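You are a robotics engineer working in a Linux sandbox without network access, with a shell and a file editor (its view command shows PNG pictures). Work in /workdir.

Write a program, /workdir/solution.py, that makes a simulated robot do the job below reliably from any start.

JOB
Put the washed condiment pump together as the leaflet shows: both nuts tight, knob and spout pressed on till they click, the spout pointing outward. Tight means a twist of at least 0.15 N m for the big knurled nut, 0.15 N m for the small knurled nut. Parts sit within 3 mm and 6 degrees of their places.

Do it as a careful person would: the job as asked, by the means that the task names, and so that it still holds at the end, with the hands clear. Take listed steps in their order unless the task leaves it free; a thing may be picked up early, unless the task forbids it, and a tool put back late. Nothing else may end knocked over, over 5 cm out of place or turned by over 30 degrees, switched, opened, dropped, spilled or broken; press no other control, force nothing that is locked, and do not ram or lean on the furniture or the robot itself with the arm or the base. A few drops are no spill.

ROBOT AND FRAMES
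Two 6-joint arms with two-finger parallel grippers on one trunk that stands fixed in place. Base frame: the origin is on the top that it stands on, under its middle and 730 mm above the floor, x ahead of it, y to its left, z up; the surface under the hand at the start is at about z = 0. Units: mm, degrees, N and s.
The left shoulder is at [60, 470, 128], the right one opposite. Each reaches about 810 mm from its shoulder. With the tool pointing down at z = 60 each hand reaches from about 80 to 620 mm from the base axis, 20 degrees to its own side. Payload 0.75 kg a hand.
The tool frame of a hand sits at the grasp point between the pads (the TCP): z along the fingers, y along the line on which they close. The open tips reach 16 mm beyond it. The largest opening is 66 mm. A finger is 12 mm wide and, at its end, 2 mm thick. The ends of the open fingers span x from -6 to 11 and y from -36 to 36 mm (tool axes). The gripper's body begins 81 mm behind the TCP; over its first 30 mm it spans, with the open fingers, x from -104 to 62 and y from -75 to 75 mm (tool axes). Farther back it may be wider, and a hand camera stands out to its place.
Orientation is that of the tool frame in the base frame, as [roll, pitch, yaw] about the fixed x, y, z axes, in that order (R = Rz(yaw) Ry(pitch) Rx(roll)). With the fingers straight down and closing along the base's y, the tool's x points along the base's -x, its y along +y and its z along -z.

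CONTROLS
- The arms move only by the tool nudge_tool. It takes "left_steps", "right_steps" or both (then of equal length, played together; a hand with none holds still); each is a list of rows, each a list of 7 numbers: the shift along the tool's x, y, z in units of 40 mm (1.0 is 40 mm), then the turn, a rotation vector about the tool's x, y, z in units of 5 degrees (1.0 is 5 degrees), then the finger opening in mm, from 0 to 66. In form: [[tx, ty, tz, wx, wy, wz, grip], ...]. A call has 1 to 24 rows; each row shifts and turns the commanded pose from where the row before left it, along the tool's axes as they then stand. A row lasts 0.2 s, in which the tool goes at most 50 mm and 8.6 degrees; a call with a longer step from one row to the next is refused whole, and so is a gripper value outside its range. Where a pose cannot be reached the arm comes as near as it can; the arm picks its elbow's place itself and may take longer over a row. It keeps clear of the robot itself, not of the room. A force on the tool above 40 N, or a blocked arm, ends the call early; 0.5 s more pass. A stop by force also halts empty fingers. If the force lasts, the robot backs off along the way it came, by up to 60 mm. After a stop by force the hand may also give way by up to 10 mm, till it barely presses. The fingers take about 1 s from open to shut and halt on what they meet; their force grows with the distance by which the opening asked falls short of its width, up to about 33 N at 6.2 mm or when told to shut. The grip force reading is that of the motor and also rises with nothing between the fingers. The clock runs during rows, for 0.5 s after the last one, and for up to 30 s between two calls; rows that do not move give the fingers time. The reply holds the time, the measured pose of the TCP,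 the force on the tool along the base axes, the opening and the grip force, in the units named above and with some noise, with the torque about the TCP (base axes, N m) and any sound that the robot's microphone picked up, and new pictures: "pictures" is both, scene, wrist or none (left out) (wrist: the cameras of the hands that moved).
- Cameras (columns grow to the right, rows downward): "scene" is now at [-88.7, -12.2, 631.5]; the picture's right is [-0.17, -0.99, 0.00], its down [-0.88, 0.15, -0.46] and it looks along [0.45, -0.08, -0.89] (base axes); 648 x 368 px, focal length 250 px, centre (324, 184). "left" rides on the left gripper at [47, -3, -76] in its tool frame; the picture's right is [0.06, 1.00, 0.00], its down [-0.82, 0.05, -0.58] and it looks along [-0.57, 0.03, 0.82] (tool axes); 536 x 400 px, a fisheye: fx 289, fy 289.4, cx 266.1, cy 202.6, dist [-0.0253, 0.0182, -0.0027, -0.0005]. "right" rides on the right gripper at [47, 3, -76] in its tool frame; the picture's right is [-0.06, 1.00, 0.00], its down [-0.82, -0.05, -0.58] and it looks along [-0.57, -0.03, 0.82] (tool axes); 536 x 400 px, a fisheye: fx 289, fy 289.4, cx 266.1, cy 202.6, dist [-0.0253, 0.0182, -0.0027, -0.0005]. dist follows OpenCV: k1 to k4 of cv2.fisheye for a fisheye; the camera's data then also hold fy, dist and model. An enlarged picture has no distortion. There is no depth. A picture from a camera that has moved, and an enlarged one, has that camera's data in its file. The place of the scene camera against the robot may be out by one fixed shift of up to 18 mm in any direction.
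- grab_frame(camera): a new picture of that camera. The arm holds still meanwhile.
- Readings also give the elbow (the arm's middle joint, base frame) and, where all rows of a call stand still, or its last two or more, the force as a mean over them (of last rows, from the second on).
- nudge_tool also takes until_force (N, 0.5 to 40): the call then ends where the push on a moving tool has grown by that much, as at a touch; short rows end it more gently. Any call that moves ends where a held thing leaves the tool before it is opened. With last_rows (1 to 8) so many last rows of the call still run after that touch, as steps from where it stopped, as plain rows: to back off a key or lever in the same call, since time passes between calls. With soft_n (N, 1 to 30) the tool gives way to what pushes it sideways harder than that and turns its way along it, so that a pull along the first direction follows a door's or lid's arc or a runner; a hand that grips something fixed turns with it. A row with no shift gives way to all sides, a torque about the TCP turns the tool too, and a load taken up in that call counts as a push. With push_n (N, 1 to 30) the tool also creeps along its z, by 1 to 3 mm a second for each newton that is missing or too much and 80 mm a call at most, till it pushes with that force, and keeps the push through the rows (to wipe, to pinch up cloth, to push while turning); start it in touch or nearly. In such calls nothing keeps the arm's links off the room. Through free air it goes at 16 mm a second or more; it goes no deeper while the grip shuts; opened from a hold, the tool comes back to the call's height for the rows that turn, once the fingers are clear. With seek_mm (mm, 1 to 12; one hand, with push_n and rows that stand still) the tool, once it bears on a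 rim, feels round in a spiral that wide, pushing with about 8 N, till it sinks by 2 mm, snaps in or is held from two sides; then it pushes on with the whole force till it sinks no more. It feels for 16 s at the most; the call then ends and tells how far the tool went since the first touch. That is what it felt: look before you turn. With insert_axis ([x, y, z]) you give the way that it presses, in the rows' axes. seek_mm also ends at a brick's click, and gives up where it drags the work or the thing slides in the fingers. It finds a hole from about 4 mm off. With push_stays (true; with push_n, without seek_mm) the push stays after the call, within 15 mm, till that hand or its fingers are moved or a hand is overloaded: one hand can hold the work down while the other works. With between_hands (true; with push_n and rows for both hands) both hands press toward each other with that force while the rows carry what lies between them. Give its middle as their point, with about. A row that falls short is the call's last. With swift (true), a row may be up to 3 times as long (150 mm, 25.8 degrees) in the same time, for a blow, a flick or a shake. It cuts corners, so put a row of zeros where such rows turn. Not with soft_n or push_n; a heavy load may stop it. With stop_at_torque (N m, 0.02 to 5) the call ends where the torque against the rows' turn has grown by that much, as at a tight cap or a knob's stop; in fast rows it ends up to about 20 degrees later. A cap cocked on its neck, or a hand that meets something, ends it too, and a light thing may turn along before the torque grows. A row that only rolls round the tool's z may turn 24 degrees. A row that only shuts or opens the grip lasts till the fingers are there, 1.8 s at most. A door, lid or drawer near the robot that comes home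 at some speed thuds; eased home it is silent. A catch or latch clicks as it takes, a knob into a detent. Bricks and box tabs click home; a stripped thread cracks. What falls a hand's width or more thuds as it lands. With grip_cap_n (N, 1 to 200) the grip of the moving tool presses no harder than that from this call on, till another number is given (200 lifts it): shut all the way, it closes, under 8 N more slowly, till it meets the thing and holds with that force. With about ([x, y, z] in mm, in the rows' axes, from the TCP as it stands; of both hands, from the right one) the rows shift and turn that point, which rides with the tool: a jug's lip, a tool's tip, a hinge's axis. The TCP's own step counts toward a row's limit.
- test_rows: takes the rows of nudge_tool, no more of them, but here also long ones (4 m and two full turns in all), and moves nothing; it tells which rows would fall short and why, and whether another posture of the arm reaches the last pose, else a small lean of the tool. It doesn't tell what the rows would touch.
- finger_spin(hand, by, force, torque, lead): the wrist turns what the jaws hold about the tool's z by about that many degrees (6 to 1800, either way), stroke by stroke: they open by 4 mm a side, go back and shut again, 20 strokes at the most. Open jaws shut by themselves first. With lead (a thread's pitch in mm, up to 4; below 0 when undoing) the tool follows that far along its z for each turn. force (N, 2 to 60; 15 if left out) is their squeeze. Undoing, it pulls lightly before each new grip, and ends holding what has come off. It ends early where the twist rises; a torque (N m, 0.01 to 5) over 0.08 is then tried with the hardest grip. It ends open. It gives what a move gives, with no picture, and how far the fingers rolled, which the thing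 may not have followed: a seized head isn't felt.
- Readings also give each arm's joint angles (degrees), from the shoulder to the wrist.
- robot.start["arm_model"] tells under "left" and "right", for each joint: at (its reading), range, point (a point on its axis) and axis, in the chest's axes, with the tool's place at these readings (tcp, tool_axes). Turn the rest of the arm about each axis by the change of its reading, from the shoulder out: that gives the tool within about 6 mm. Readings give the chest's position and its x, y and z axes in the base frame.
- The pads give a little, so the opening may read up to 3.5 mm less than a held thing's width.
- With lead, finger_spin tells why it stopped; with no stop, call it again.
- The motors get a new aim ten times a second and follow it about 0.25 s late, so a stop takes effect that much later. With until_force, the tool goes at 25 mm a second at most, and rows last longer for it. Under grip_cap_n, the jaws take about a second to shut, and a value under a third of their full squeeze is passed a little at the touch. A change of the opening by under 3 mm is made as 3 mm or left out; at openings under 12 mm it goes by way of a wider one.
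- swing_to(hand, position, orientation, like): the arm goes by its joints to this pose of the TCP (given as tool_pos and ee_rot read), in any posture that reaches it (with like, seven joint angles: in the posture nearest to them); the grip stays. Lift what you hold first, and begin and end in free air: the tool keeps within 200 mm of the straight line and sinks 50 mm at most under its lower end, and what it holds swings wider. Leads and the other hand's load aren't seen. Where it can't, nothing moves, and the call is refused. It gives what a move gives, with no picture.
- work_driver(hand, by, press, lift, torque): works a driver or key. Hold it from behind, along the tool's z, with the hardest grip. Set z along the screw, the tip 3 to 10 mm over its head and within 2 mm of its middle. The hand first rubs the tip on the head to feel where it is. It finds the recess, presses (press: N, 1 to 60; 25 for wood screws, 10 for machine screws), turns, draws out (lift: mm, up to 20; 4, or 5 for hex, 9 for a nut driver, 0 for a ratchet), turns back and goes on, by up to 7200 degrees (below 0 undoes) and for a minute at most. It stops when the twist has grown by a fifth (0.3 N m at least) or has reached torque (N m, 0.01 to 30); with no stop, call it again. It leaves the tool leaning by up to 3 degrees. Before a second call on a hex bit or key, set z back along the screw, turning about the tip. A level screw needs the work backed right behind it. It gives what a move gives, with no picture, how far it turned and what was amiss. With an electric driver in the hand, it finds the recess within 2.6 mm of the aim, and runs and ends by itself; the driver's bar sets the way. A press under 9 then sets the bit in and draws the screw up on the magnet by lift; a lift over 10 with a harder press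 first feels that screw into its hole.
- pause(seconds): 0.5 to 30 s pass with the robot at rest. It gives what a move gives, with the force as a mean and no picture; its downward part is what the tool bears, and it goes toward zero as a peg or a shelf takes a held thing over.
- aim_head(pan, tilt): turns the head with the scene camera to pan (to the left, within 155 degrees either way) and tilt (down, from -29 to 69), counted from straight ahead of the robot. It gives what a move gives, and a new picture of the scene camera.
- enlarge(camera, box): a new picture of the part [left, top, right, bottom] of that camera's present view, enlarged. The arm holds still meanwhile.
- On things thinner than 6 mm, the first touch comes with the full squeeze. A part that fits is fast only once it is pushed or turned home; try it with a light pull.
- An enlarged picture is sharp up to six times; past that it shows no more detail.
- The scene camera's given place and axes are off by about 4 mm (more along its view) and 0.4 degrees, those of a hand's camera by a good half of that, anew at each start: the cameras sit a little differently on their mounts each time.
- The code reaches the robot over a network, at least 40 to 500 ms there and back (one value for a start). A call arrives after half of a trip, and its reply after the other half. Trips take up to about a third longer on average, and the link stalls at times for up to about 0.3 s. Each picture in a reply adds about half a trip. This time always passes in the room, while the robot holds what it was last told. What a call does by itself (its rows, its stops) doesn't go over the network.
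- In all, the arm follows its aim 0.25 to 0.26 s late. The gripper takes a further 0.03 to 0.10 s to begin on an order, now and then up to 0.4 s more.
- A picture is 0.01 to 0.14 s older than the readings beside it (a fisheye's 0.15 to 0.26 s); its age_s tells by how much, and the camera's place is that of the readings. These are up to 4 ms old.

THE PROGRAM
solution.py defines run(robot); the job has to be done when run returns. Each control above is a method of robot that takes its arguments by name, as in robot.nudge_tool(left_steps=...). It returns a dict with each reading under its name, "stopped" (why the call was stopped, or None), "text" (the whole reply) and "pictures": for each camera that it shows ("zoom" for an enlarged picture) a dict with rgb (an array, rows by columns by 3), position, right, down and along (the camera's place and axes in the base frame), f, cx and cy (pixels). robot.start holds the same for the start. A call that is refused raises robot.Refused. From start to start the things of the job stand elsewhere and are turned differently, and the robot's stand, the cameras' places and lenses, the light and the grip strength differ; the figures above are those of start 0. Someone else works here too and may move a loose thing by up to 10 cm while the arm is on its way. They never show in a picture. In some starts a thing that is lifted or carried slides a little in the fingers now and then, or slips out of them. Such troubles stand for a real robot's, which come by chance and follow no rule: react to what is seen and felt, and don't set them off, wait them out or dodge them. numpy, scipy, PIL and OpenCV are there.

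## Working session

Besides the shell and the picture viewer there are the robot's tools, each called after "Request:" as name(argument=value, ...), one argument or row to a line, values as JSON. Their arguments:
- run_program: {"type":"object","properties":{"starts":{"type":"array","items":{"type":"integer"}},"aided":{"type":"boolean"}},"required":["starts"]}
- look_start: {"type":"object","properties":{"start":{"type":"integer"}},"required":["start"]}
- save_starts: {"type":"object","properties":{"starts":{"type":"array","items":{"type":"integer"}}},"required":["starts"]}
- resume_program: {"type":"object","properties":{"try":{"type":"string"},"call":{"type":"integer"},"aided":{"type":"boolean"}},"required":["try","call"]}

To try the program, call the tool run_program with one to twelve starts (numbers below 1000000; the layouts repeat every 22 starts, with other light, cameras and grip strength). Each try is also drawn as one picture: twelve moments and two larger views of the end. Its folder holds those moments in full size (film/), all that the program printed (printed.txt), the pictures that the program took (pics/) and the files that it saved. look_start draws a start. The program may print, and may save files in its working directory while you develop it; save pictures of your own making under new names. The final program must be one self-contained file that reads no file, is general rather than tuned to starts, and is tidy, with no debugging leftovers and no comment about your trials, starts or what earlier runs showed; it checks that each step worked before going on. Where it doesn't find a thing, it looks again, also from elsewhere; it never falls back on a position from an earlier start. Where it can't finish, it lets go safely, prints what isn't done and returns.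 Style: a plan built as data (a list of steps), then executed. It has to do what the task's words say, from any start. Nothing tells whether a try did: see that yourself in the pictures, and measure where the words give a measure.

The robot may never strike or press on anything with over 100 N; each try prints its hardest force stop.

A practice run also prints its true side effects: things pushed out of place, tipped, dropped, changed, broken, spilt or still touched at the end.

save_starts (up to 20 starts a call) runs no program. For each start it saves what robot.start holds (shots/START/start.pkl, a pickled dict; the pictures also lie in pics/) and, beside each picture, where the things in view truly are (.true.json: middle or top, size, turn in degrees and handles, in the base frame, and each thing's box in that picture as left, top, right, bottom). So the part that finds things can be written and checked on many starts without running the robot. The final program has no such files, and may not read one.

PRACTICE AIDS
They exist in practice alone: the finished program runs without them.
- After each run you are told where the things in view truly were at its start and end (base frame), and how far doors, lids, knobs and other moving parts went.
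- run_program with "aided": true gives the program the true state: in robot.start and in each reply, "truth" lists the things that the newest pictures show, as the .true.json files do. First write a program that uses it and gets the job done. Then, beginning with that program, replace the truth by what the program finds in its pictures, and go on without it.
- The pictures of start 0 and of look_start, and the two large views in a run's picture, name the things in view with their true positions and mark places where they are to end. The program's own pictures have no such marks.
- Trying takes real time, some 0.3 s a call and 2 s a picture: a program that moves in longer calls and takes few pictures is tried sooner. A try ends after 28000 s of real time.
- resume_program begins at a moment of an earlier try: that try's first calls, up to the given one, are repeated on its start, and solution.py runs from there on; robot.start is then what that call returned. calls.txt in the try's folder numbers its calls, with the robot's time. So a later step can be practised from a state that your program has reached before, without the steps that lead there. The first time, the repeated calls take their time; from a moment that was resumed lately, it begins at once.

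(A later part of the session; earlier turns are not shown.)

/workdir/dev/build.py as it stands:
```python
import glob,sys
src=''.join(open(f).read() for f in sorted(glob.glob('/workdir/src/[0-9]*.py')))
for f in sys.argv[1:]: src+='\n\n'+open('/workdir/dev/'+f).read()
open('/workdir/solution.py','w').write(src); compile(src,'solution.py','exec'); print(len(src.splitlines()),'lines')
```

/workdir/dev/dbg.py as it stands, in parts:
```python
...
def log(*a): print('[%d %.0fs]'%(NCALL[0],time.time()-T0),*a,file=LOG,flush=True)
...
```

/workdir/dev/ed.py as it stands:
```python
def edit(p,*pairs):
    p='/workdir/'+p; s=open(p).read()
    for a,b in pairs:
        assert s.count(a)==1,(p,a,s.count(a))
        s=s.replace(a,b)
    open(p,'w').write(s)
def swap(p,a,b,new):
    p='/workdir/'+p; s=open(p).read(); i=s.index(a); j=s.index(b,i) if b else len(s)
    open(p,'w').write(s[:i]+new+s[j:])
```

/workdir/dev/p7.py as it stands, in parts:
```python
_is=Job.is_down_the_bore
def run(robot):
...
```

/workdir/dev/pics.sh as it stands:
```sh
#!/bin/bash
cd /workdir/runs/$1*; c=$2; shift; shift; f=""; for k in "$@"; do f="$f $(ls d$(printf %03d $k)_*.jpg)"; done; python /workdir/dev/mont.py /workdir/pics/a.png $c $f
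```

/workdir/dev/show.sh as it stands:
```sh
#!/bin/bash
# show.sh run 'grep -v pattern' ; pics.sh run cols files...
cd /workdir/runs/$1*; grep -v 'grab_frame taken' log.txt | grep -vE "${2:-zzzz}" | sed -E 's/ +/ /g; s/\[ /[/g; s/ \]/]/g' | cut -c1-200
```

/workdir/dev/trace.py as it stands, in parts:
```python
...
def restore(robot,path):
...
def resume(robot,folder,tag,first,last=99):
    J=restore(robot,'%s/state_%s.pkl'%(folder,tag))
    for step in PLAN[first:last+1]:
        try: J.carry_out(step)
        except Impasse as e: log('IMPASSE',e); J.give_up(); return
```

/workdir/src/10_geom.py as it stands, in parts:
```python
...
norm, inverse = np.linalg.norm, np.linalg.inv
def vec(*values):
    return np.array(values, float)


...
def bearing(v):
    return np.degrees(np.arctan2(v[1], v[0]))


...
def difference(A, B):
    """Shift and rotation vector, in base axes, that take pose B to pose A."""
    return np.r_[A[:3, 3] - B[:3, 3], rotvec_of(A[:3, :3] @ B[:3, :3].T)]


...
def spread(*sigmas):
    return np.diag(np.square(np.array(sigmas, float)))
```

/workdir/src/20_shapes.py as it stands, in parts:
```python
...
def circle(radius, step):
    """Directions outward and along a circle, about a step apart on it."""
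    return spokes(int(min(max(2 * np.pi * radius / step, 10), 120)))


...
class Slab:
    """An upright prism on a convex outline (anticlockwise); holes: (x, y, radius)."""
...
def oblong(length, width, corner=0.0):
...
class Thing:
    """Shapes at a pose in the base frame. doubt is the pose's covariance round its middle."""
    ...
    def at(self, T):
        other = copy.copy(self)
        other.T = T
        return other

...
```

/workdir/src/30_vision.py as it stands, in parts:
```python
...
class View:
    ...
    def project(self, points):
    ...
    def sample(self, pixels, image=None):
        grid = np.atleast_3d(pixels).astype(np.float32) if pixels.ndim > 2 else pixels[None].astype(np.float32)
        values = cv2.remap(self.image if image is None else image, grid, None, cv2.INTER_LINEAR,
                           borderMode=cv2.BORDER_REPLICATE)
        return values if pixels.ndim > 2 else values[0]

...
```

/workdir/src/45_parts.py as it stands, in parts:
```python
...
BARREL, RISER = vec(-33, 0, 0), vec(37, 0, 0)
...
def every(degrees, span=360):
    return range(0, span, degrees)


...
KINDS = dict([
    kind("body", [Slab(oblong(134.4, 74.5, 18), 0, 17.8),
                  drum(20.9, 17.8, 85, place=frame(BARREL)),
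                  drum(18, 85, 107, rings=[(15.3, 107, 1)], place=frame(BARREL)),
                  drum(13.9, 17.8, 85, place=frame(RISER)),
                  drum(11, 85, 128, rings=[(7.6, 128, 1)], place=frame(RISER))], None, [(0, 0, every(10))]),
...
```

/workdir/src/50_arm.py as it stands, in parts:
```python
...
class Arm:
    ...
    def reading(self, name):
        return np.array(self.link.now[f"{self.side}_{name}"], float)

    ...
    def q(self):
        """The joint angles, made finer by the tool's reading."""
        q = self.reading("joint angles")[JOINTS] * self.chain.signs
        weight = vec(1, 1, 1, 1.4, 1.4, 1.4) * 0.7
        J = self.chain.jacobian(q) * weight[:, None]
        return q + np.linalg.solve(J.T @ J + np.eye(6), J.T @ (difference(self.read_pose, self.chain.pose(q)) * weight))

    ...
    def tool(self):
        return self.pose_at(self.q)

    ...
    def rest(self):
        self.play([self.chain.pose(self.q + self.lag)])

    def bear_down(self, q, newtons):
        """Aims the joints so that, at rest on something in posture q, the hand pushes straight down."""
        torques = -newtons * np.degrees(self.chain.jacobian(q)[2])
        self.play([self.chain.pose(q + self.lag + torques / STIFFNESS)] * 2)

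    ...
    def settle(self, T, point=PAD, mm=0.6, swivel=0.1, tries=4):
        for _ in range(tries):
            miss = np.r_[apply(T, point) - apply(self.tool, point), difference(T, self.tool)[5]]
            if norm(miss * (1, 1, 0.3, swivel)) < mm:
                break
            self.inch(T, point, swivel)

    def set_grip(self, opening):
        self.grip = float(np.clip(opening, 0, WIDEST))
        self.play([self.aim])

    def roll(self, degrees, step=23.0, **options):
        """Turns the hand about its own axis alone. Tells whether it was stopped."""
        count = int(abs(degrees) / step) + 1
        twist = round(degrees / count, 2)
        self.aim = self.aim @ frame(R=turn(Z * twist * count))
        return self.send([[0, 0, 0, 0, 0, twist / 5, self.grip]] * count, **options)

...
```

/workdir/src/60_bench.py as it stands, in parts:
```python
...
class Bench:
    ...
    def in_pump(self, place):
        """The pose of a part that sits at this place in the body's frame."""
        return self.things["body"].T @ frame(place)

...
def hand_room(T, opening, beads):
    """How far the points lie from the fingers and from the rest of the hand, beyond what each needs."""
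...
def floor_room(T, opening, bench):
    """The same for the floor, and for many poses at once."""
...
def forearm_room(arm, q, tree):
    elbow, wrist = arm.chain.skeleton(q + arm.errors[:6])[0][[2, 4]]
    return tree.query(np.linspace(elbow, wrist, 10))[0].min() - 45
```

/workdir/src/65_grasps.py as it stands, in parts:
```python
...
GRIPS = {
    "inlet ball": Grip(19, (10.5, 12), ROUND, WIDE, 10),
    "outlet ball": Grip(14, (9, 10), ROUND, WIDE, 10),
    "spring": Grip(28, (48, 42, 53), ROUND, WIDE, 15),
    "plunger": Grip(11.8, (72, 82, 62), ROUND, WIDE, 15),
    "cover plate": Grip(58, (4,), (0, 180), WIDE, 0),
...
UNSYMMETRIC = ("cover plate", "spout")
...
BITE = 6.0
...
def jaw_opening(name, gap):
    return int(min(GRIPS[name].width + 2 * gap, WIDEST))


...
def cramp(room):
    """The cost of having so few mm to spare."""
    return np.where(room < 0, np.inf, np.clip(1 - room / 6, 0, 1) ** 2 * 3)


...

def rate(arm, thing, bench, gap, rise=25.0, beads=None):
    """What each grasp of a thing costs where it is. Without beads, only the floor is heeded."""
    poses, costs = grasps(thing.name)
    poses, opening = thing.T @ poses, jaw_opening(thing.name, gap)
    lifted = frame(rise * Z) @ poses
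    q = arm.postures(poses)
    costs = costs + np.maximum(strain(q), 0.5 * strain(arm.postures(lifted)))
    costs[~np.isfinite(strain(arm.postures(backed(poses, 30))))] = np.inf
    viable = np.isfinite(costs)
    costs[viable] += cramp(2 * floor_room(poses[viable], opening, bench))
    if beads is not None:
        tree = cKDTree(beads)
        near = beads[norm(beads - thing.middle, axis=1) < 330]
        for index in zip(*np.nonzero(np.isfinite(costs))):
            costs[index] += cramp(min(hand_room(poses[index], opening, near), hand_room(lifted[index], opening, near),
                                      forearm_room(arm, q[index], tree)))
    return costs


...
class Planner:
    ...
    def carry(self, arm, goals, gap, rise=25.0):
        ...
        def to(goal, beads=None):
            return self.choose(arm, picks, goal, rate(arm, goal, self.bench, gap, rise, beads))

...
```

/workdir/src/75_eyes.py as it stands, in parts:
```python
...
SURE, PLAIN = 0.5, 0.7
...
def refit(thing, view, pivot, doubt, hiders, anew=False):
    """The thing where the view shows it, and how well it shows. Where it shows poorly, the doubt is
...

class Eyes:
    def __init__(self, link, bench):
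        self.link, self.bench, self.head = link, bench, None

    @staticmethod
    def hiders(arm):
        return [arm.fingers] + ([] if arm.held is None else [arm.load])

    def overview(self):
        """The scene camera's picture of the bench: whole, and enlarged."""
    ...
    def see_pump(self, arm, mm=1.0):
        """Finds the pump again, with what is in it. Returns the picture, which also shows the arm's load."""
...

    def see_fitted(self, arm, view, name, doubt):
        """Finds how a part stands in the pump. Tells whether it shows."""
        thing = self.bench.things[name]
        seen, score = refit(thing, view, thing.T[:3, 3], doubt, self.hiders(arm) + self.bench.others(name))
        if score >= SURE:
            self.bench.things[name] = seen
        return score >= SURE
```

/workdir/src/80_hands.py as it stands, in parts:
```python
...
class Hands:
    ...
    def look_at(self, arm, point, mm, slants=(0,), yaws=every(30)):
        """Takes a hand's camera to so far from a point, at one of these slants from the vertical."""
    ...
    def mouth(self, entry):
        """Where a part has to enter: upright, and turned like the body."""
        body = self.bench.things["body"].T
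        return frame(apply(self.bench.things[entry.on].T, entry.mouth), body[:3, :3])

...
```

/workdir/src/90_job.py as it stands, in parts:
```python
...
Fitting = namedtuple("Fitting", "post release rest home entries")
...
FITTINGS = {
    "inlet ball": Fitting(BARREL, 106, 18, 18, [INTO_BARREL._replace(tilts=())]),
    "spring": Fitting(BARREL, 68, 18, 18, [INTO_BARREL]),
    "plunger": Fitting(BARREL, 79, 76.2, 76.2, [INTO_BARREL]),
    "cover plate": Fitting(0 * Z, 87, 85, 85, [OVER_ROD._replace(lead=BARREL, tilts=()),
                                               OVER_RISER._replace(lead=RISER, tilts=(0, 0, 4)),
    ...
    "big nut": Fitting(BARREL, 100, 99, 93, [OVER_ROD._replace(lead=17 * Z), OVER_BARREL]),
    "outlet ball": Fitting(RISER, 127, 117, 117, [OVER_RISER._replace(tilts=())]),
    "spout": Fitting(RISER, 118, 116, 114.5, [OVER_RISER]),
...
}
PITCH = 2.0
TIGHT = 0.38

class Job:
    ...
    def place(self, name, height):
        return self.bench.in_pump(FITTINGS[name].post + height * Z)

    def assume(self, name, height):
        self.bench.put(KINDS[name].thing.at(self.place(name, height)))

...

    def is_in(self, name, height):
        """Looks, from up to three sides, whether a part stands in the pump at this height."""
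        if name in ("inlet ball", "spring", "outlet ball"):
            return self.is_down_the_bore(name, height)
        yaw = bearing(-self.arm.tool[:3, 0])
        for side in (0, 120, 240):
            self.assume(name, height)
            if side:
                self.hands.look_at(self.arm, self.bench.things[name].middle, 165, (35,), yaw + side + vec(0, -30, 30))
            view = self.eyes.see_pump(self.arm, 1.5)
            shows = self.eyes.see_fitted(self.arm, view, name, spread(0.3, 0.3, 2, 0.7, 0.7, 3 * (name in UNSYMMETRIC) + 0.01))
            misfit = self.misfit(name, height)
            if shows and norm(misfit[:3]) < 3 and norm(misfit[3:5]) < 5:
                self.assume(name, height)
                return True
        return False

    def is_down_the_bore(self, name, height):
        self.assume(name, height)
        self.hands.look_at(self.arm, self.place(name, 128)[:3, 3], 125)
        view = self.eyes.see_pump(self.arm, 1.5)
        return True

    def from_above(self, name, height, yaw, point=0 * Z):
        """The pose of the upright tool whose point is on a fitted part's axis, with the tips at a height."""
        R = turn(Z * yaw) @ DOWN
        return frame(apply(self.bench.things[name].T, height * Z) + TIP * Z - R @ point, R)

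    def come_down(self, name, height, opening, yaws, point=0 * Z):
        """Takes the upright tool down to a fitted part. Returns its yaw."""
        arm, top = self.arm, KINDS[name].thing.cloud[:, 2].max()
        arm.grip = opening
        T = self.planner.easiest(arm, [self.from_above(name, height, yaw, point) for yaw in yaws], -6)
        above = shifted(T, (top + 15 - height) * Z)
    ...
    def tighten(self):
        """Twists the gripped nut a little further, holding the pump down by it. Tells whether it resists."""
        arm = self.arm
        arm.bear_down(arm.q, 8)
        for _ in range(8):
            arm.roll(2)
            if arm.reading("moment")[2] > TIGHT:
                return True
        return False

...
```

```bash
cd /workdir/dev; cat > e1.py <<'EOF'
from ed import *
edit('src/65_grasps.py',
('''def rate(arm, thing, bench, gap, rise=25.0, beads=None):
    """What each grasp of a thing costs where it is. Without beads, only the floor is heeded."""''',
'''def rate(arm, thing, bench, gap, rise=25.0, beads=None, lenience=0.0):
    """What each grasp of a thing costs where it is. Without beads, only the floor is heeded."""'''),
('cramp(2 * floor_room(poses[viable], opening, bench))','cramp(2 * floor_room(poses[viable], opening, bench) + lenience)'),
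('''            costs[index] += cramp(min(hand_room(poses[index], opening, near), hand_room(lifted[index], opening, near),
                                      forearm_room(arm, q[index], tree)))''',
'''            rooms = [hand_room(T[index], opening, near) for T in (poses, lifted)] + [forearm_room(arm, q[index], tree)]
            costs[index] += cramp(min(rooms) + lenience)'''),
('rate(arm, goal, self.bench, gap, rise, beads))','rate(arm, goal, self.bench, gap, rise, beads, 3.0))'),
)
edit('src/90_job.py',
('Fitting(RISER, 127, 117, 117','Fitting(RISER, 128.5, 117, 117'),
('TIGHT = 0.38','TIGHT = 0.42'),
('arm.bear_down(arm.q, 8)','arm.bear_down(arm.q, 20)'),
)
swap('src/90_job.py','    def is_in(self, name, height):','    def from_above','''    def is_in(self, name, height):
        """Looks, from up to three sides, whether a part stands in the pump at this height."""
        if name in SUNKEN:
            return self.is_down_the_bore(name, height)
        yaw = bearing(-self.arm.tool[:3, 0])
        for side in (0, 120, 240):
            self.assume(name, height)
            if side:
                self.hands.look_at(self.arm, self.bench.things[name].middle, 165, (35,), yaw + side + vec(0, -30, 30))
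            view = self.eyes.see_pump(self.arm, 1.5)
            shows = self.eyes.see_fitted(self.arm, view, name, spread(0.3, 0.3, 2, 0.7, 0.7, 3 * (name in UNSYMMETRIC) + 0.01))
            misfit = self.misfit(name, height)
            if shows and norm(misfit[:3]) < 3 and norm(misfit[3:5]) < 5:
                self.assume(name, height)
                return True
        return False

    def is_down_the_bore(self, name, height):
        """The same for a part that shows from above alone. The spring is too dark there: it must have
        sunk out of sight, and the plunger's height then tells that it is underneath."""
        self.assume(name, height)
        if name == "spring":
            view = self.eyes.see_pump(self.arm, 1.5)
            stuck = self.bench.things[name].at(self.place(name, FITTINGS[name].release))
            return self.eyes.shows_in_barrel(view, stuck, 0.7) < PLAIN
        for yaws in (every(30), every(30, 180), range(180, 360, 30)):
            self.hands.look_at(self.arm, self.place(name, 128)[:3, 3], 125, yaws=yaws)
            view, ball = self.eyes.see_pump(self.arm, 1.5), self.bench.things[name]
            if is_red(view, ball) if KINDS[name].tone == "red" else self.eyes.shows_in_barrel(view, ball, 2.5) > SURE:
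                return True
        return False

''')
edit('src/90_job.py',('PITCH = 2.0','SUNKEN = ("inlet ball", "spring", "outlet ball")\nPITCH = 2.0'))
edit('src/75_eyes.py',
('''class Eyes:
''','''def is_red(view, ball):
    red, green, _ = view.sample(view.project(ball.middle + circle(4, 2)[0] * 4)).mean(0)
    return red > 1.7 * green


class Eyes:
'''),
('''    def see_fitted(self''','''    def shows_in_barrel(self, view, thing, mm):
        """How well a part shows in the barrel or through its mouth."""
        lid = Thing("lid", [Slab(oblong(200, 200), 106, 107, holes=[(0, 0, 15.3)])], self.bench.in_pump(BARREL))
        return refit(thing, view, thing.middle, spread(mm, mm, mm, 0.1, 0.1, 0.1), [lid], True)[1]

    def see_fitted(self'''))
EOF
python e1.py; cat > p8.py <<'EOF'
def run(robot): resume(robot,'043_start0',8,8)
EOF
cd ..; sed -i 's/^_is=Job.is_down_the_bore$//' dev/trace.py; python dev/build.py dbg.py trace.py p8.py; grep -n "STEP 8" runs/043_start0/log.txt
```

```text
2404 lines
384:[283 657s] STEP 8 tighten the big nut robot 478 s
```

Request:
resume_program(
  try="043_start0",
  call=283,
  aided=true,
)

```text
start 0: the program ran to its end; ended at 941 s after 274 calls; force stops 0; side effects: none; picture: runs/044_start0/film.png
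truly, at the start (base frame, mm): pump body middle [364.0, -208.0, 64.0], turned -5.0 degrees; inlet ball middle [406.0, -9.0, 18.0], turned 36.0 degrees; outlet ball middle [464.0, -43.0, 7.0], turned -135.0 degrees; spring middle [428.0, 75.0, 37.0], turned -17.0 degrees; plunger middle [116.0, 1.0, 49.0], turned -24.0 degrees; cover plate middle [451.0, -407.0, 24.0], turned -91.0 degrees; portion collar middle [267.0, -455.0, 16.0], turned 30.0 degrees; portion collar middle [467.0, -265.0, 8.0], turned 19.0 degrees; big knurled nut middle [231.0, -126.0, 11.0], turned -151.0 degrees; small knurled nut middle [331.0, -313.0, 15.0], turned -177.0 degrees; plunger knob middle [213.0, -224.0, 13.0], turned 66.0 degrees; pump spout middle [511.0, 121.0, 17.0], turned 95.0 degrees; divider middle [334.0, 380.0, 36.0], turned -90.0 degrees; dispenser lid middle [439.0, 540.0, 18.0], turned -90.0 degrees; divider middle [334.0, 347.0, 36.0], turned -90.0 degrees; label dispenser middle [304.0, 540.0, 35.0], turned -90.0 degrees
truly, at the end (base frame, mm): pump body middle [361.0, -211.0, 64.0], turned -9.0 degrees; plunger middle [328.0, -206.0, 125.0], turned 114.0 degrees; cover plate middle [361.0, -210.0, 89.0], turned -9.0 degrees; portion collar middle [328.0, -205.0, 121.0], turned -84.0 degrees; portion collar middle [328.0, -206.0, 136.0], turned 104.0 degrees; big knurled nut middle [328.0, -206.0, 103.0], turned 53.0 degrees; small knurled nut middle [397.0, -217.0, 100.0], turned 102.0 degrees; plunger knob middle [328.0, -206.0, 177.0], turned 129.0 degrees; pump spout middle [424.0, -221.0, 135.0], turned -9.0 degrees; divider middle [334.0, 380.0, 36.0], turned -90.0 degrees; label dispenser middle [304.0, 540.0, 35.0], turned -90.0 degrees; divider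 middle [334.0, 347.0, 36.0], turned -90.0 degrees; drying board middle [377.0, -406.0, 10.0], turned -91.0 degrees; dispenser lid middle [439.0, 540.0, 18.0], turned -90.0 degrees; divider middle [334.0, 314.0, 36.0], turned -90.0 degrees; divider middle [334.0, 281.0, 36.0], turned -90.0 degrees
put the knob on the rod: the knob is not where it was
```

View /workdir/runs/044_start0/film.png

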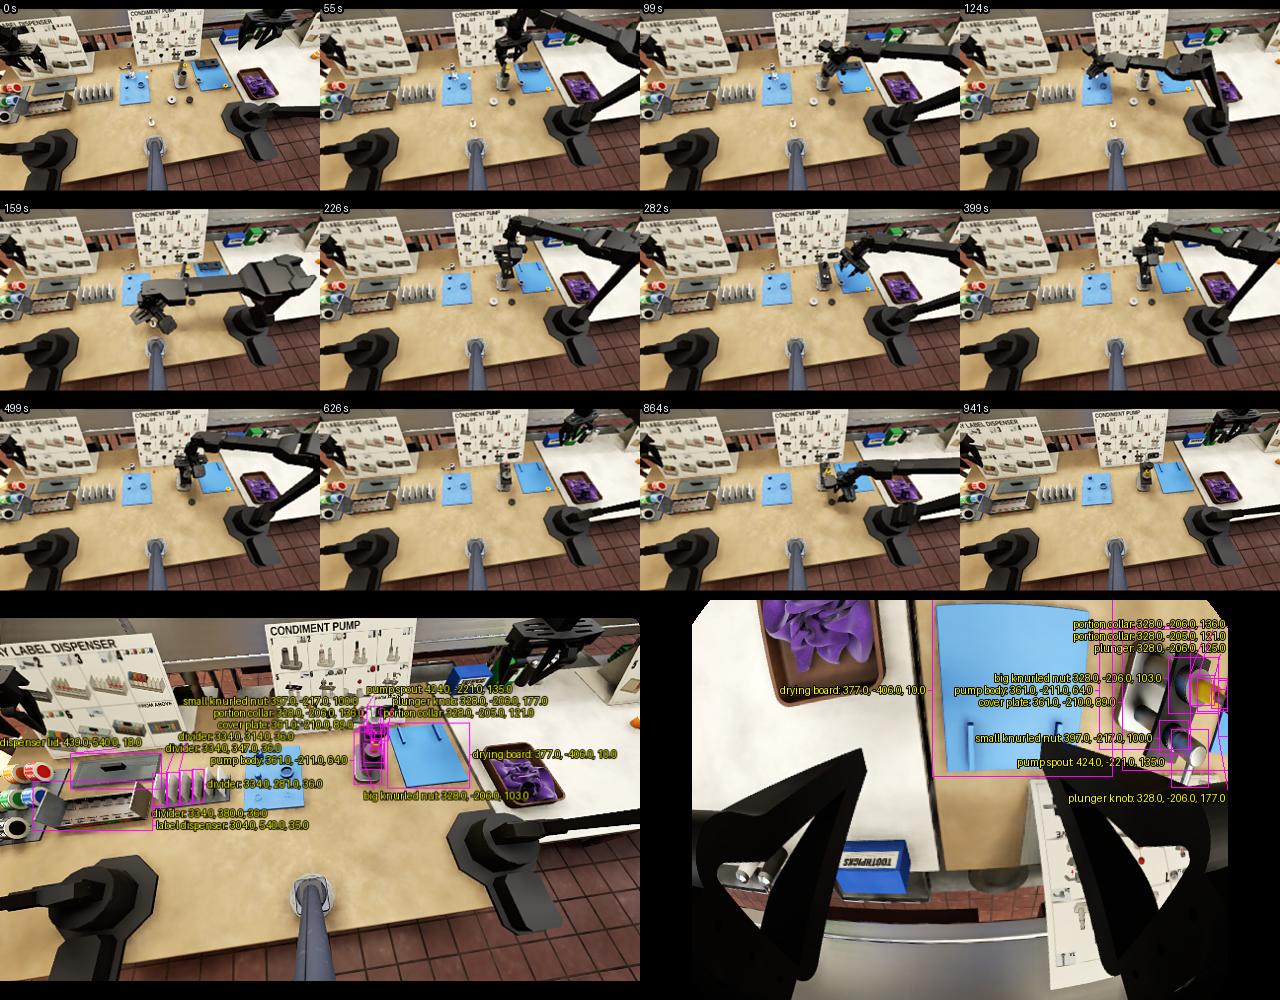

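```bash
cd /workdir; dev/show.sh 044 'inch miss|glide miss|TEXT|  cal |  pump 0.[5-9]|see_load.* 0.[7-9]|close_look.* 0.[7-9]|\] go |see_fitted plunger|grip ' | cut -c1-170; cat runs/044_start0/printed.txt; ls runs/044_start0 | grep -v '^d[0-9]'
```

```text
[283 495s] STEP 8 tighten the big nut robot 479 s
[289 503s] roll -63 False j6 -140.0 [-0.02 -0.06 0.02] [1.7 2.3 -0.2]
[291 506s] MISFIT big nut [0. -0. 6. -0. 0. 0.] body [361.92 -208.04] -7.3
[292 512s] roll 280 False j6 139.3 [-0.15 0.27 0.06] [2. 2.4 0.6]
[295 516s] roll -279 False j6 -139.7 [-0.1 0.19 -0.03] [0.9 0.1 -0.7]
[297 520s] MISFIT big nut [0. 0. 4.45 0. 0. 0.] body [361.71 -207.95] -6.2
[298 526s] roll 280 False j6 139.4 [-0.18 0.16 0.01] [-0.3 0. -0.1]
[301 530s] roll -280 False j6 -140.0 [-0.04 0.04 -0.03] [1. 0.5 -0.8]
[304 535s] MISFIT big nut [0. 0. 2.9 0. 0. 0.] body [360.83 -209.34] -8.1
[305 541s] roll 280 False j6 139.3 [-0.04 0.33 0.03] [3.2 3. 0.7]
[308 546s] roll -280 False j6 -139.9 [0. 0.04 0.02] [2.5 2. 0.8]
[311 551s] MISFIT big nut [0. 0. 1.34 -0. 0. -0.] body [360.82 -209.61] -5.6
[313 574s] roll 280 False j6 139.8 [0.08 0.21 -0.01] [0.9 1.5 0.4]
[316 580s] roll -280 False j6 -140.0 [0.09 -0.12 0.03] [0.4 1.5 -0.6]
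[320 587s] MISFIT big nut [0. 0. 0. -0. 0. 0.] body [359.63 -209.1] -5.2
[321 593s] STOPPED nudge_tool stopped in row 7 (right hand): the torque grew by the amount asked; the commanded pose is now the measured one
[321 593s] roll 280 True j6 -109.4 [-0.26 0.03 -0.23] [0.3 1.9 0.7]
[322 595s] bear 20 [0.09 -0.1 0.02 0. 0.06 0.13] [-1.1 -0.9 18.9]
[323 597s] roll 2 False j6 -109.1 [0.11 -0.02 0.25] [0.4 -1. 17.9]
[324 599s] roll 2 False j6 -107.5 [0.28 -0.21 0.32] [-1.3 -2.2 14.9]
[325 600s] roll 2 False j6 -105.4 [0.37 -0.25 0.33] [-1.2 -2. 12.9]
[326 602s] roll 2 False j6 -103.4 [0.09 0.03 0.23] [1.4 1.5 15.3]
[327 604s] roll 2 False j6 -101.2 [0.11 -0.02 0.25] [1.7 1.1 11.1]
[328 605s] roll 2 False j6 -99.0 [0.1 -0.06 0.21] [1.5 1.4 10.]
[329 607s] roll 2 False j6 -96.7 [0.12 -0.01 0.21] [2.4 2.7 10.8]
[330 608s] roll 2 False j6 -93.3 [0.37 -0.2 -0.04] [0.8 -0.4 9.3]
[333 612s] roll -47 False j6 -139.6 [0.08 -0.1 0.03] [-0.3 -0.6 -1.3]
[338 621s] MISFIT big nut [0. 0. 0. 0. 0. 0.] body [360.51 -209.59] -6.2
[339 623s] STOPPED nudge_tool stopped in row 2 (right hand): the torque grew by the amount asked; the commanded pose is now the measured one
[339 623s] roll 280 True j6 -138.3 [-0.19 0.06 -0.13] [2.4 3.2 -1.3]
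[340 624s] bear 20 [-0.01 -0.09 -0.01 -0. 0.03 0.09] [0.5 -0.3 15.3]
[341 626s] roll 2 False j6 -138.1 [0.33 -0.08 0.31] [0.8 -1.3 15.2]
[342 627s] roll 2 False j6 -137.0 [0.07 0.08 0.45] [4. 1.3 14.3]
[346 632s] pump 0.40 506 [-0.61 -1.03 0.03 0.19 -0.01 -1.77] d008_pump.jpg
[346 632s] see_fitted big nut 0.67 [0.11 0.03 0.02 -0.25 -0.13 -0.] d009_see_fitted_big_nut.jpg
[346 632s] MISFIT big nut [0.1 0.04 0.02 -0.23 -0.16 -0.] body [359.92 -210.28] -8.0
[346 632s] STEP 9 put the outlet ball into the riser robot 571 s
[346 633s] PLAN outlet ball direct right cost 5.8 open 30 tilt -20.0 [48. 41. 70. -4. 50. 1.] [31. 6. 100. 15. 63. -61.] [464. -43. 7.] [397. -216. 129.]
[361 665s] OFFSET [2.14 11.12 21.59] lean 0.2
[363 668s] OFFSET [1.35 -1.15 10.86] lean 0.1
[370 681s] STEP 10 put the spout on the riser robot 611 s
[370 691s] PLAN spout relay left cost 27.9 open 45 tilt 130.0 [-55. 44. 74. 60. 59. -100.] [-83. 47. 66. 43. 69. 80.] [510. 120. 19.] [251. -63. 14.]
[400 770s] PLAN spout direct right cost 8.9 open 45 tilt -50.0 [53. 49. 61. 23. 102. 50.] [23. -2. 126. 64. 37. -97.] [270. -91. 13.] [396. -216. 118.]
[418 813s] OFFSET [10.41 17.72 23.47] lean 0.7
[420 818s] OFFSET [-1.64 -2.07 12.06] lean 8.5
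[423 829s] see_load spout 0.68 [0.21 -0.07 -0.04 -0.03 -0.39 0.02] d031_see_load_spout.jpg
[423 829s] OFFSET [-0.57 -0.04 -4.67] lean 0.3
[427 836s] see_fitted spout 0.66 [0.04 0.12 0.03 0.36 -1.07 0.61] d033_see_fitted_spout.jpg
[427 836s] MISFIT spout [0.02 0.12 0.03 0.53 -0.99 0.61] body [359.81 -210.55] -9.7
[427 836s] STEP 11 point the spout outward robot 733 s
[430 843s] see_fitted spout 0.75 [0.15 -0.1 0.03 0.06 0.09 1.35] d035_see_fitted_spout.jpg
[430 843s] MISFIT spout [0.17 -0.08 0.03 0.05 0.1 1.35] body [359.75 -210.87] -9.6
[430 843s] STEP 12 press the spout on robot 741 s
[436 851s] bear 6 [-0.49 1.58 -0.6 -0.1 0.03 0.67] [5.1 3.9 6.8]
[437 853s] bear 9 [-0.45 1.58 -0.59 0.11 0.06 0.52] [3.4 3.6 10.4]
[438 855s] bear 12 [-0.42 1.5 -0.66 0.2 -0.06 0.41] [3. 2.8 13.]
[439 856s] bear 15 [-0.45 1.5 -0.65 0.2 -0.08 0.36] [2.8 1.9 15.2]
[440 858s] bear 18 [-0.46 1.39 -0.66 0.26 -0.15 0.35] [-1.1 -0.6 14.7]
[441 860s] bear 21 [-0.67 1.19 -0.76 0.22 -0.12 0.35] [0.4 0.1 17.]
[442 862s] bear 24 [-0.67 0.9 -1.76 0.21 -0.12 0.34] [3.7 3.2 21.6]
[443 863s] bear 3 [-1.66 0.34 -1.19 -0.13 0.21 0.37] [-3.4 -3.3 -2.2]
[446 868s] see_fitted spout 0.80 [0.08 -0.04 0.16 0.11 0.15 1.13] d038_see_fitted_spout.jpg
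[446 868s] MISFIT spout [0.09 -0.02 0.16 0.09 0.18 1.13] body [359.42 -210.17] -9.5
[446 868s] STEP 13 see that the spout points outward robot 760 s
[448 871s] see_fitted spout 0.78 [0.01 -0.13 -0.06 0.11 -0.09 0.86] d040_see_fitted_spout.jpg
[448 871s] MISFIT spout [0.03 -0.12 -1.56 0.12 -0.07 0.86] body [359.66 -210.28] -9.4
[448 871s] STEP 14 put the first collar on the rod robot 762 s
[448 872s] PLAN first collar direct right cost 2.2 open 40 tilt 0.0 [7. -13. 146. -4. 47. -54.] [45. 6. 100. -3. 74. 97.] [267. -454. 16.] [327. -206. 116.]
[463 901s] OFFSET [7.34 -16.62 18.29] lean 0.3
[465 906s] OFFSET [-1.05 -0.05 8.06] lean 0.9
[468 913s] OFFSET [-0.15 -0.74 -7.81] lean 0.6
[472 923s] see_fitted first collar 0.88 [0.03 0.02 0.24 -0.06 -0.41 0.] d054_see_fitted_first_collar.jpg
[472 923s] MISFIT first collar [0.02 0.03 0.24 0.01 -0.41 0.] body [359.51 -211.24] -9.3
[472 923s] STEP 15 put the second collar on the rod robot 801 s
[472 925s] PLAN second collar direct right cost 4.8 open 40 tilt -40.0 [13. 22. 112. 55. 43. -109.] [58. 26. 77. -28. 110. 138.] [466. -265. 8.] [327. -205. 131.]
[490 969s] OFFSET [-13.98 7.26 20.78] lean 0.9
[492 973s] OFFSET [0.15 2.88 8.99] lean 0.5
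[497 983s] OFFSET [-1.16 0.52 -6.3] lean 0.2
[501 993s] see_fitted second collar 0.89 [0.01 0.04 -0. 0.48 0.37 -0.] d068_see_fitted_second_collar.jpg
[501 993s] MISFIT second collar [-0. 0.04 -0. 0.41 0.44 -0.] body [359.92 -210.75] -9.5
[501 993s] STEP 16 put the knob on the rod robot 855 s
[501 996s] PLAN knob direct right cost 1.6 open 53 tilt -10.0 [55. -3. 136. 6. 40. -44.] [44. -1. 99. 0. 74. -25.] [211. -223. 13.] [327. -205. 165.]
[508 1010s] close_look knob 0.01 [-0.11 0.51 0.03 -0.02 0.01 0.] d071_close_look_knob.jpg
[508 1010s] PRINT put the knob on the rod: the knob is not where it was
[510 1012s] WITHDRAWN right None
[511 1013s] WITHDRAWN left None
[513 1019s] FIND ['knob'] 0.5 1s -> knob [249. -264. 13.] tilt 0 a0.86 d072_find.jpg
[513 1021s] PLAN knob direct right cost 1.6 open 53 tilt -10.0 [54. -3. 136. -16. 42. 60.] [44. -1. 99. 0. 74. -25.] [249. -264. 13.] [327. -205. 165.]
[529 1053s] OFFSET [7.17 23.63 17.88] lean 0.9
[531 1056s] OFFSET [0.33 1.9 7.3] lean 0.3
[536 1065s] OFFSET [0.56 0.19 -5.62] lean 0.2
[540 1072s] see_fitted knob 0.94 [-0.01 -0.01 0.17 0.21 -0.14 0.] d086_see_fitted_knob.jpg
[540 1072s] MISFIT knob [-0. -0.01 0.17 0.23 -0.1 0.] body [359.68 -210.58] -9.3
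[540 1072s] STEP 17 press the knob on robot 918 s
[547 1081s] bear 6 [0.86 -0.35 0.79 -0.04 -0.24 0.03] [4.2 3.6 9.6]
[548 1083s] bear 9 [0.8 -0.55 0.7 0.03 -0.32 0.02] [2.7 3. 12.2]
[549 1085s] bear 12 [0.8 -0.55 0.79 0.04 -0.33 0.02] [0. -0.1 11.7]
[550 1087s] bear 15 [0.26 -0.95 0.8 0.06 -0.24 0.] [-1.8 -0.7 13.4]
[551 1088s] bear 18 [0.16 -0.96 0.69 0.02 -0.21 0.01] [1.6 0. 16.5]
[552 1090s] bear 21 [0.37 -0.91 -0.49 -0.09 -0.19 0.02] [0.7 -0.5 19.]
[553 1092s] bear 3 [0.45 -0.64 -0.39 -0.02 -0.19 0.02] [0.5 1.6 4.9]
[556 1096s] see_fitted knob 0.91 [-0.03 -0. 0.06 0.12 0.02 -0.] d089_see_fitted_knob.jpg
[556 1096s] MISFIT knob [-0.03 -0.01 0.06 0.11 0.04 -0.] body [360. -210.2] -9.3
[556 1096s] STEP 18 take the hands away robot 937 s
put the knob on the rod: the knob is not where it was
calls.txt
film
film.png
log.txt
pics
printed.txt
solution.py
state_10.pkl
state_11.pkl
state_12.pkl
state_13.pkl
state_14.pkl
state_15.pkl
state_16.pkl
state_17.pkl
state_18.pkl
state_8.pkl
state_9.pkl
state_r511.pkl
```

```bash
cd /workdir; cat > dev/p9.py <<'EOF'
def run(robot):
    J=restore(robot,'043_start0/state_8.pkl'); arm=J.arm; name='big nut'
    fitting, opening = FITTINGS[name], jaw_opening(name, 5); tips = GRIPS[name].heights[0] - BITE + 1
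    def tr(tag):
        r=J.link('grab_frame',camera='right'); d={o['name']:o for o in r['truth']}
        n=d.get('big knurled nut'); b=d.get('pump body')
        if not hasattr(tr,'x'): tr.x=1; log(n)
        log('T',tag,'j6 %.1f'%arm.q[5],'aim-err %.1f'%difference(arm.read_pose,arm.aim)[5],'Mz %.2f'%arm.reading('moment')[2],'Fz %.0f'%arm.reading('ft_force')[2],'w',arm.width,'z %.1f'%arm.tool[2,3],'nut',n and {k:v for k,v in n.items() if k.startswith('turn') or k=='yaw'},n and n['centre'][2],'body',b and {k:v for k,v in b.items() if k.startswith('turn') or k=='yaw'})
    def grip():
        arm.roll(-140 - arm.q[5]); J.eyes.see_pump(arm, 1.5)
        arm.settle(J.from_above(name, tips, bearing(-arm.tool[:3, 0])), 0 * Z, 0.8, tries=3); arm.set_grip(0)
    J.come_down(name, tips, opening, every(30))
    for k in range(4):
        grip(); tr('g'); arm.roll(280 if k<3 else 230); tr('r'); J.assume(name,97.5-1.5*k); arm.rest(); arm.set_grip(opening)
    grip(); tr('g')
    for k in range(40):
        arm.roll(3); tr('free')
        if arm.reading('moment')[2]>0.17: break
    arm.bear_down(arm.q,20); tr('bear')
    for k in range(14): arm.roll(1.5); tr('on')
    arm.rest(); arm.set_grip(opening); tr('open'); grip(); arm.bear_down(arm.q,20); tr('bear')
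    for k in range(16): arm.roll(-1.5); tr('undo')
EOF
python dev/build.py dbg.py trace.py p9.py
```

```text
2425 lines
```

Request:
resume_program(
  try="043_start0",
  call=283,
  aided=true,
)

```text
start 0: the program ran to its end; ended at 610 s after 193 calls; force stops 0; side effects: sp gland is still touched; picture: runs/045_start0/film.png
truly, at the start (base frame, mm): pump body middle [364.0, -208.0, 64.0], turned -5.0 degrees; inlet ball middle [406.0, -9.0, 18.0], turned 36.0 degrees; outlet ball middle [464.0, -43.0, 7.0], turned -135.0 degrees; spring middle [428.0, 75.0, 37.0], turned -17.0 degrees; plunger middle [116.0, 1.0, 49.0], turned -24.0 degrees; cover plate middle [451.0, -407.0, 24.0], turned -91.0 degrees; portion collar middle [267.0, -455.0, 16.0], turned 30.0 degrees; portion collar middle [467.0, -265.0, 8.0], turned 19.0 degrees; big knurled nut middle [231.0, -126.0, 11.0], turned -151.0 degrees; small knurled nut middle [331.0, -313.0, 15.0], turned -177.0 degrees; plunger knob middle [213.0, -224.0, 13.0], turned 66.0 degrees; pump spout middle [511.0, 121.0, 17.0], turned 95.0 degrees; divider middle [334.0, 380.0, 36.0], turned -90.0 degrees; dispenser lid middle [439.0, 540.0, 18.0], turned -90.0 degrees; divider middle [334.0, 347.0, 36.0], turned -90.0 degrees; label dispenser middle [304.0, 540.0, 35.0], turned -90.0 degrees
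truly, at the end (base frame, mm): pump body middle [357.0, -210.0, 64.0], turned -3.0 degrees; outlet ball middle [464.0, -43.0, 7.0], turned -135.0 degrees; plunger middle [324.0, -208.0, 125.0], turned 122.0 degrees; cover plate middle [358.0, -209.0, 89.0], turned -3.0 degrees; portion collar middle [267.0, -455.0, 16.0], turned 30.0 degrees; portion collar middle [467.0, -265.0, 8.0], turned 19.0 degrees; big knurled nut middle [324.0, -208.0, 103.0], turned 58.0 degrees; small knurled nut middle [394.0, -212.0, 100.0], turned 108.0 degrees; plunger knob middle [213.0, -224.0, 13.0], turned 66.0 degrees; pump spout middle [511.0, 121.0, 17.0], turned 95.0 degrees; drying board middle [377.0, -406.0, 10.0], turned -91.0 degrees; divider middle [334.0, 380.0, 36.0], turned -90.0 degrees; leaflet middle [608.0, -170.0, 133.0], turned -90.0 degrees; label dispenser middle [304.0, 540.0, 35.0], turned -90.0 degrees; divider middle [334.0, 347.0, 36.0], turned -90.0 degrees; dispenser lid middle [439.0, 540.0, 18.0], turned -90.0 degrees
```

```bash
cd /workdir; grep -E "\] T |name" runs/045_start0/log.txt | cut -d']' -f2- | cut -c1-400 | sed "s/{'turn[a-z_]*'://g; s/}//g"
```

```text
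 {'name': 'big knurled nut', 'centre': [330.0, -204.0, 110.0], 'size': [47.0, 47.0, 21.0], 'yaw': 126.0, 'tilt': 0, 'foot_top_z': [99.0, 120.0]
 T g j6 -139.7 aim-err 1.5 Mz -0.03 Fz -0 w 46.2 z 121.0 nut {'yaw': 126.0 110.0 body {'yaw': -9.0
 T r j6 139.4 aim-err 2.3 Mz 0.08 Fz -2 w 46.2 z 120.0 nut {'yaw': -153.0 108.0 body {'yaw': -9.0
 T g j6 -139.6 aim-err 1.8 Mz 0.02 Fz 0 w 46.2 z 120.1 nut {'yaw': -152.0 108.0 body {'yaw': -9.0
 T r j6 139.8 aim-err 2.4 Mz 0.08 Fz -4 w 46.2 z 119.0 nut {'yaw': -72.0 107.0 body {'yaw': -9.0
 T g j6 -140.0 aim-err 1.7 Mz 0.00 Fz 1 w 45.2 z 119.1 nut {'yaw': -72.0 107.0 body {'yaw': -9.0
 T r j6 139.6 aim-err 2.1 Mz 0.02 Fz -2 w 45.2 z 118.0 nut {'yaw': 8.0 105.0 body {'yaw': -9.0
 T g j6 -139.4 aim-err 1.6 Mz -0.03 Fz -0 w 45.9 z 117.7 nut {'yaw': 9.0 105.0 body {'yaw': -9.0
 T r j6 90.0 aim-err 2.2 Mz 0.06 Fz -2 w 45.6 z 116.3 nut {'yaw': 140.0 104.0 body {'yaw': -9.0
 T g j6 -139.3 aim-err 1.7 Mz 0.04 Fz 0 w 45.6 z 114.9 nut {'yaw': 173.0 104.0 body {'yaw': -8.0
 T free j6 -136.6 aim-err 2.1 Mz 0.03 Fz 1 w 45.6 z 114.9 nut {'yaw': 170.0 104.0 body {'yaw': -8.0
 T free j6 -133.8 aim-err 2.2 Mz 0.05 Fz 0 w 45.6 z 114.9 nut {'yaw': 168.0 104.0 body {'yaw': -8.0
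 T free j6 -130.7 aim-err 2.2 Mz 0.04 Fz 0 w 45.6 z 114.9 nut {'yaw': 164.0 104.0 body {'yaw': -8.0
 T free j6 -128.0 aim-err 2.3 Mz 0.07 Fz 2 w 45.6 z 114.8 nut {'yaw': 162.0 104.0 body {'yaw': -8.0
 T free j6 -124.7 aim-err 2.1 Mz 0.05 Fz 1 w 45.6 z 114.7 nut {'yaw': 158.0 104.0 body {'yaw': -8.0
 T free j6 -121.8 aim-err 2.2 Mz 0.09 Fz -1 w 45.6 z 114.7 nut {'yaw': 155.0 104.0 body {'yaw': -8.0
 T free j6 -118.5 aim-err 1.9 Mz 0.01 Fz 0 w 45.6 z 114.7 nut {'yaw': 152.0 104.0 body {'yaw': -8.0
 T free j6 -115.8 aim-err 2.2 Mz 0.01 Fz -0 w 45.6 z 114.7 nut {'yaw': 149.0 104.0 body {'yaw': -8.0
 T free j6 -112.3 aim-err 1.8 Mz 0.04 Fz 1 w 45.6 z 114.7 nut {'yaw': 146.0 104.0 body {'yaw': -8.0
 T free j6 -109.7 aim-err 2.1 Mz 0.06 Fz -1 w 45.6 z 114.7 nut {'yaw': 143.0 104.0 body {'yaw': -8.0
 T free j6 -106.6 aim-err 2.0 Mz 0.05 Fz 1 w 45.6 z 114.6 nut {'yaw': 140.0 104.0 body {'yaw': -8.0
 T free j6 -103.5 aim-err 2.0 Mz 0.05 Fz 1 w 45.2 z 114.7 nut {'yaw': 137.0 104.0 body {'yaw': -8.0
 T free j6 -100.7 aim-err 2.2 Mz 0.05 Fz -3 w 45.2 z 114.7 nut {'yaw': 134.0 104.0 body {'yaw': -8.0
 T free j6 -97.8 aim-err 2.1 Mz -0.02 Fz 0 w 45.2 z 114.6 nut {'yaw': 131.0 104.0 body {'yaw': -8.0
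 T free j6 -94.6 aim-err 2.1 Mz 0.03 Fz -0 w 45.2 z 114.6 nut {'yaw': 128.0 104.0 body {'yaw': -8.0
 T free j6 -91.3 aim-err 1.8 Mz 0.01 Fz -0 w 45.2 z 114.6 nut {'yaw': 125.0 104.0 body {'yaw': -8.0
 T free j6 -88.6 aim-err 2.1 Mz 0.00 Fz -1 w 45.2 z 114.6 nut {'yaw': 122.0 104.0 body {'yaw': -8.0
 T free j6 -85.9 aim-err 2.4 Mz 0.02 Fz -0 w 45.2 z 114.6 nut {'yaw': 119.0 104.0 body {'yaw': -8.0
 T free j6 -82.5 aim-err 2.0 Mz 0.00 Fz 1 w 45.2 z 114.6 nut {'yaw': 116.0 104.0 body {'yaw': -8.0
 T free j6 -79.5 aim-err 2.0 Mz 0.01 Fz 0 w 45.2 z 114.5 nut {'yaw': 113.0 104.0 body {'yaw': -8.0
 T free j6 -76.6 aim-err 2.1 Mz 0.04 Fz 1 w 45.2 z 114.5 nut {'yaw': 110.0 104.0 body {'yaw': -8.0
 T free j6 -73.6 aim-err 2.1 Mz 0.07 Fz 0 w 45.2 z 114.5 nut {'yaw': 107.0 104.0 body {'yaw': -8.0
 T free j6 -70.5 aim-err 2.0 Mz 0.01 Fz -1 w 45.2 z 114.5 nut {'yaw': 103.0 104.0 body {'yaw': -8.0
 T free j6 -67.7 aim-err 2.2 Mz 0.07 Fz -1 w 45.2 z 114.5 nut {'yaw': 101.0 104.0 body {'yaw': -8.0
 T free j6 -64.3 aim-err 1.7 Mz 0.00 Fz 0 w 45.2 z 114.5 nut {'yaw': 97.0 104.0 body {'yaw': -8.0
 T free j6 -61.5 aim-err 2.0 Mz -0.01 Fz 0 w 45.2 z 114.4 nut {'yaw': 94.0 104.0 body {'yaw': -8.0
 T free j6 -58.7 aim-err 2.2 Mz 0.07 Fz -0 w 45.2 z 114.4 nut {'yaw': 92.0 104.0 body {'yaw': -8.0
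 T free j6 -55.4 aim-err 1.8 Mz -0.01 Fz -0 w 45.2 z 114.4 nut {'yaw': 88.0 104.0 body {'yaw': -8.0
 T free j6 -52.7 aim-err 2.1 Mz 0.05 Fz 0 w 45.2 z 114.4 nut {'yaw': 85.0 104.0 body {'yaw': -8.0
 T free j6 -49.9 aim-err 2.3 Mz 0.02 Fz -1 w 45.2 z 114.4 nut {'yaw': 83.0 104.0 body {'yaw': -8.0
 T free j6 -46.6 aim-err 2.0 Mz 0.02 Fz -1 w 45.2 z 114.4 nut {'yaw': 79.0 104.0 body {'yaw': -8.0
 T free j6 -43.8 aim-err 2.2 Mz 0.05 Fz -0 w 45.2 z 114.3 nut {'yaw': 76.0 104.0 body {'yaw': -8.0
 T free j6 -40.5 aim-err 1.8 Mz 0.00 Fz 0 w 45.2 z 114.3 nut {'yaw': 73.0 104.0 body {'yaw': -8.0
 T free j6 -37.7 aim-err 2.1 Mz 0.03 Fz 0 w 45.2 z 114.3 nut {'yaw': 70.0 104.0 body {'yaw': -8.0
 T free j6 -34.8 aim-err 2.1 Mz 0.03 Fz 0 w 45.2 z 114.3 nut {'yaw': 67.0 104.0 body {'yaw': -8.0
 T free j6 -32.1 aim-err 2.4 Mz 0.12 Fz 0 w 45.2 z 114.3 nut {'yaw': 65.0 104.0 body {'yaw': -8.0
 T free j6 -29.4 aim-err 2.9 Mz 0.14 Fz 0 w 45.2 z 114.3 nut {'yaw': 62.0 103.0 body {'yaw': -8.0
 T free j6 -27.0 aim-err 3.3 Mz 0.21 Fz 2 w 45.2 z 114.2 nut {'yaw': 59.0 103.0 body {'yaw': -8.0
 T bear j6 -27.9 aim-err 2.7 Mz 0.14 Fz 18 w 45.2 z 113.7 nut {'yaw': 59.0 103.0 body {'yaw': -8.0
 T on j6 -27.5 aim-err 3.8 Mz 0.25 Fz 16 w 44.9 z 113.5 nut {'yaw': 59.0 103.0 body {'yaw': -8.0
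 T on j6 -26.3 aim-err 4.1 Mz 0.41 Fz 17 w 44.9 z 113.5 nut {'yaw': 58.0 103.0 body {'yaw': -8.0
 T on j6 -25.3 aim-err 4.6 Mz 0.45 Fz 15 w 44.9 z 113.5 nut {'yaw': 57.0 103.0 body {'yaw': -8.0
 T on j6 -24.4 aim-err 5.2 Mz 0.51 Fz 15 w 44.9 z 113.5 nut {'yaw': 56.0 103.0 body {'yaw': -8.0
 T on j6 -23.1 aim-err 5.4 Mz 0.54 Fz 15 w 45.2 z 112.8 nut {'yaw': 55.0 103.0 body {'yaw': -8.0
 T on j6 -21.8 aim-err 5.8 Mz 0.59 Fz 14 w 45.2 z 112.6 nut {'yaw': 55.0 103.0 body {'yaw': -8.0
 T on j6 -20.0 aim-err 5.5 Mz 0.55 Fz 13 w 45.6 z 111.7 nut {'yaw': 54.0 103.0 body {'yaw': -8.0
 T on j6 -18.9 aim-err 5.9 Mz 0.57 Fz 15 w 45.6 z 111.3 nut {'yaw': 54.0 103.0 body {'yaw': -8.0
 T on j6 -17.3 aim-err 5.8 Mz 0.55 Fz 13 w 45.6 z 110.7 nut {'yaw': 54.0 103.0 body {'yaw': -8.0
 T on j6 -15.5 aim-err 5.4 Mz 0.62 Fz 13 w 45.9 z 110.2 nut {'yaw': 54.0 103.0 body {'yaw': -8.0
 T on j6 -14.3 aim-err 5.7 Mz 0.59 Fz 12 w 45.9 z 110.0 nut {'yaw': 54.0 103.0 body {'yaw': -8.0
 T on j6 -12.7 aim-err 5.6 Mz 0.55 Fz 13 w 46.2 z 109.7 nut {'yaw': 54.0 103.0 body {'yaw': -8.0
 T on j6 -10.1 aim-err 4.5 Mz 0.39 Fz 14 w 46.2 z 109.2 nut {'yaw': 52.0 103.0 body {'yaw': -8.0
 T on j6 -9.1 aim-err 5.0 Mz 0.42 Fz 16 w 46.2 z 109.2 nut {'yaw': 51.0 103.0 body {'yaw': -8.0
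 T open j6 -9.1 aim-err 1.7 Mz -0.03 Fz -1 w 57.1 z 109.7 nut {'yaw': 51.0 103.0 body {'yaw': -8.0
 T bear j6 -140.3 aim-err 2.3 Mz 0.07 Fz 18 w 44.9 z 114.2 nut {'yaw': 51.0 103.0 body {'yaw': -8.0
 T undo j6 -140.5 aim-err 1.1 Mz -0.09 Fz 18 w 44.9 z 114.2 nut {'yaw': 51.0 103.0 body {'yaw': -8.0
 T undo j6 -141.1 aim-err 0.1 Mz -0.29 Fz 17 w 44.9 z 114.1 nut {'yaw': 51.0 103.0 body {'yaw': -8.0
 T undo j6 -141.8 aim-err -0.6 Mz -0.36 Fz 15 w 44.9 z 113.9 nut {'yaw': 51.0 103.0 body {'yaw': -8.0
 T undo j6 -142.6 aim-err -1.4 Mz -0.48 Fz 16 w 44.9 z 113.7 nut {'yaw': 51.0 103.0 body {'yaw': -8.0
 T undo j6 -143.6 aim-err -2.0 Mz -0.57 Fz 16 w 44.9 z 113.6 nut {'yaw': 51.0 103.0 body {'yaw': -8.0
 T undo j6 -144.5 aim-err -2.5 Mz -0.69 Fz 16 w 44.9 z 113.1 nut {'yaw': 51.0 103.0 body {'yaw': -8.0
 T undo j6 -145.3 aim-err -3.2 Mz -0.73 Fz 16 w 44.9 z 113.0 nut {'yaw': 52.0 103.0 body {'yaw': -8.0
 T undo j6 -146.4 aim-err -3.7 Mz -0.73 Fz 14 w 44.9 z 112.8 nut {'yaw': 52.0 103.0 body {'yaw': -8.0
 T undo j6 -148.6 aim-err -3.1 Mz -0.70 Fz 15 w 45.2 z 111.9 nut {'yaw': 52.0 103.0 body {'yaw': -8.0
 T undo j6 -150.3 aim-err -3.0 Mz -0.71 Fz 13 w 45.6 z 111.3 nut {'yaw': 52.0 103.0 body {'yaw': -8.0
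 T undo j6 -152.2 aim-err -2.7 Mz -0.63 Fz 15 w 45.6 z 111.0 nut {'yaw': 53.0 103.0 body {'yaw': -7.0
 T undo j6 -152.4 aim-err -3.9 Mz -0.80 Fz 15 w 45.6 z 111.0 nut {'yaw': 53.0 103.0 body {'yaw': -7.0
 T undo j6 -155.3 aim-err -2.6 Mz -0.64 Fz 11 w 45.6 z 110.6 nut {'yaw': 55.0 103.0 body {'yaw': -5.0
 T undo j6 -156.5 aim-err -2.9 Mz -0.67 Fz 12 w 45.9 z 110.5 nut {'yaw': 56.0 103.0 body {'yaw': -4.0
 T undo j6 -158.0 aim-err -3.0 Mz -0.70 Fz 13 w 45.9 z 110.2 nut {'yaw': 57.0 103.0 body {'yaw': -4.0
 T undo j6 -159.7 aim-err -2.7 Mz -0.63 Fz 13 w 45.9 z 109.8 nut {'yaw': 58.0 103.0 body {'yaw': -3.0
```

```bash
cd /workdir; sed -i 's/^TIGHT = 0.42/TIGHT = 0.3/' src/90_job.py; python dev/build.py dbg.py trace.py
```

```text
2401 lines
```

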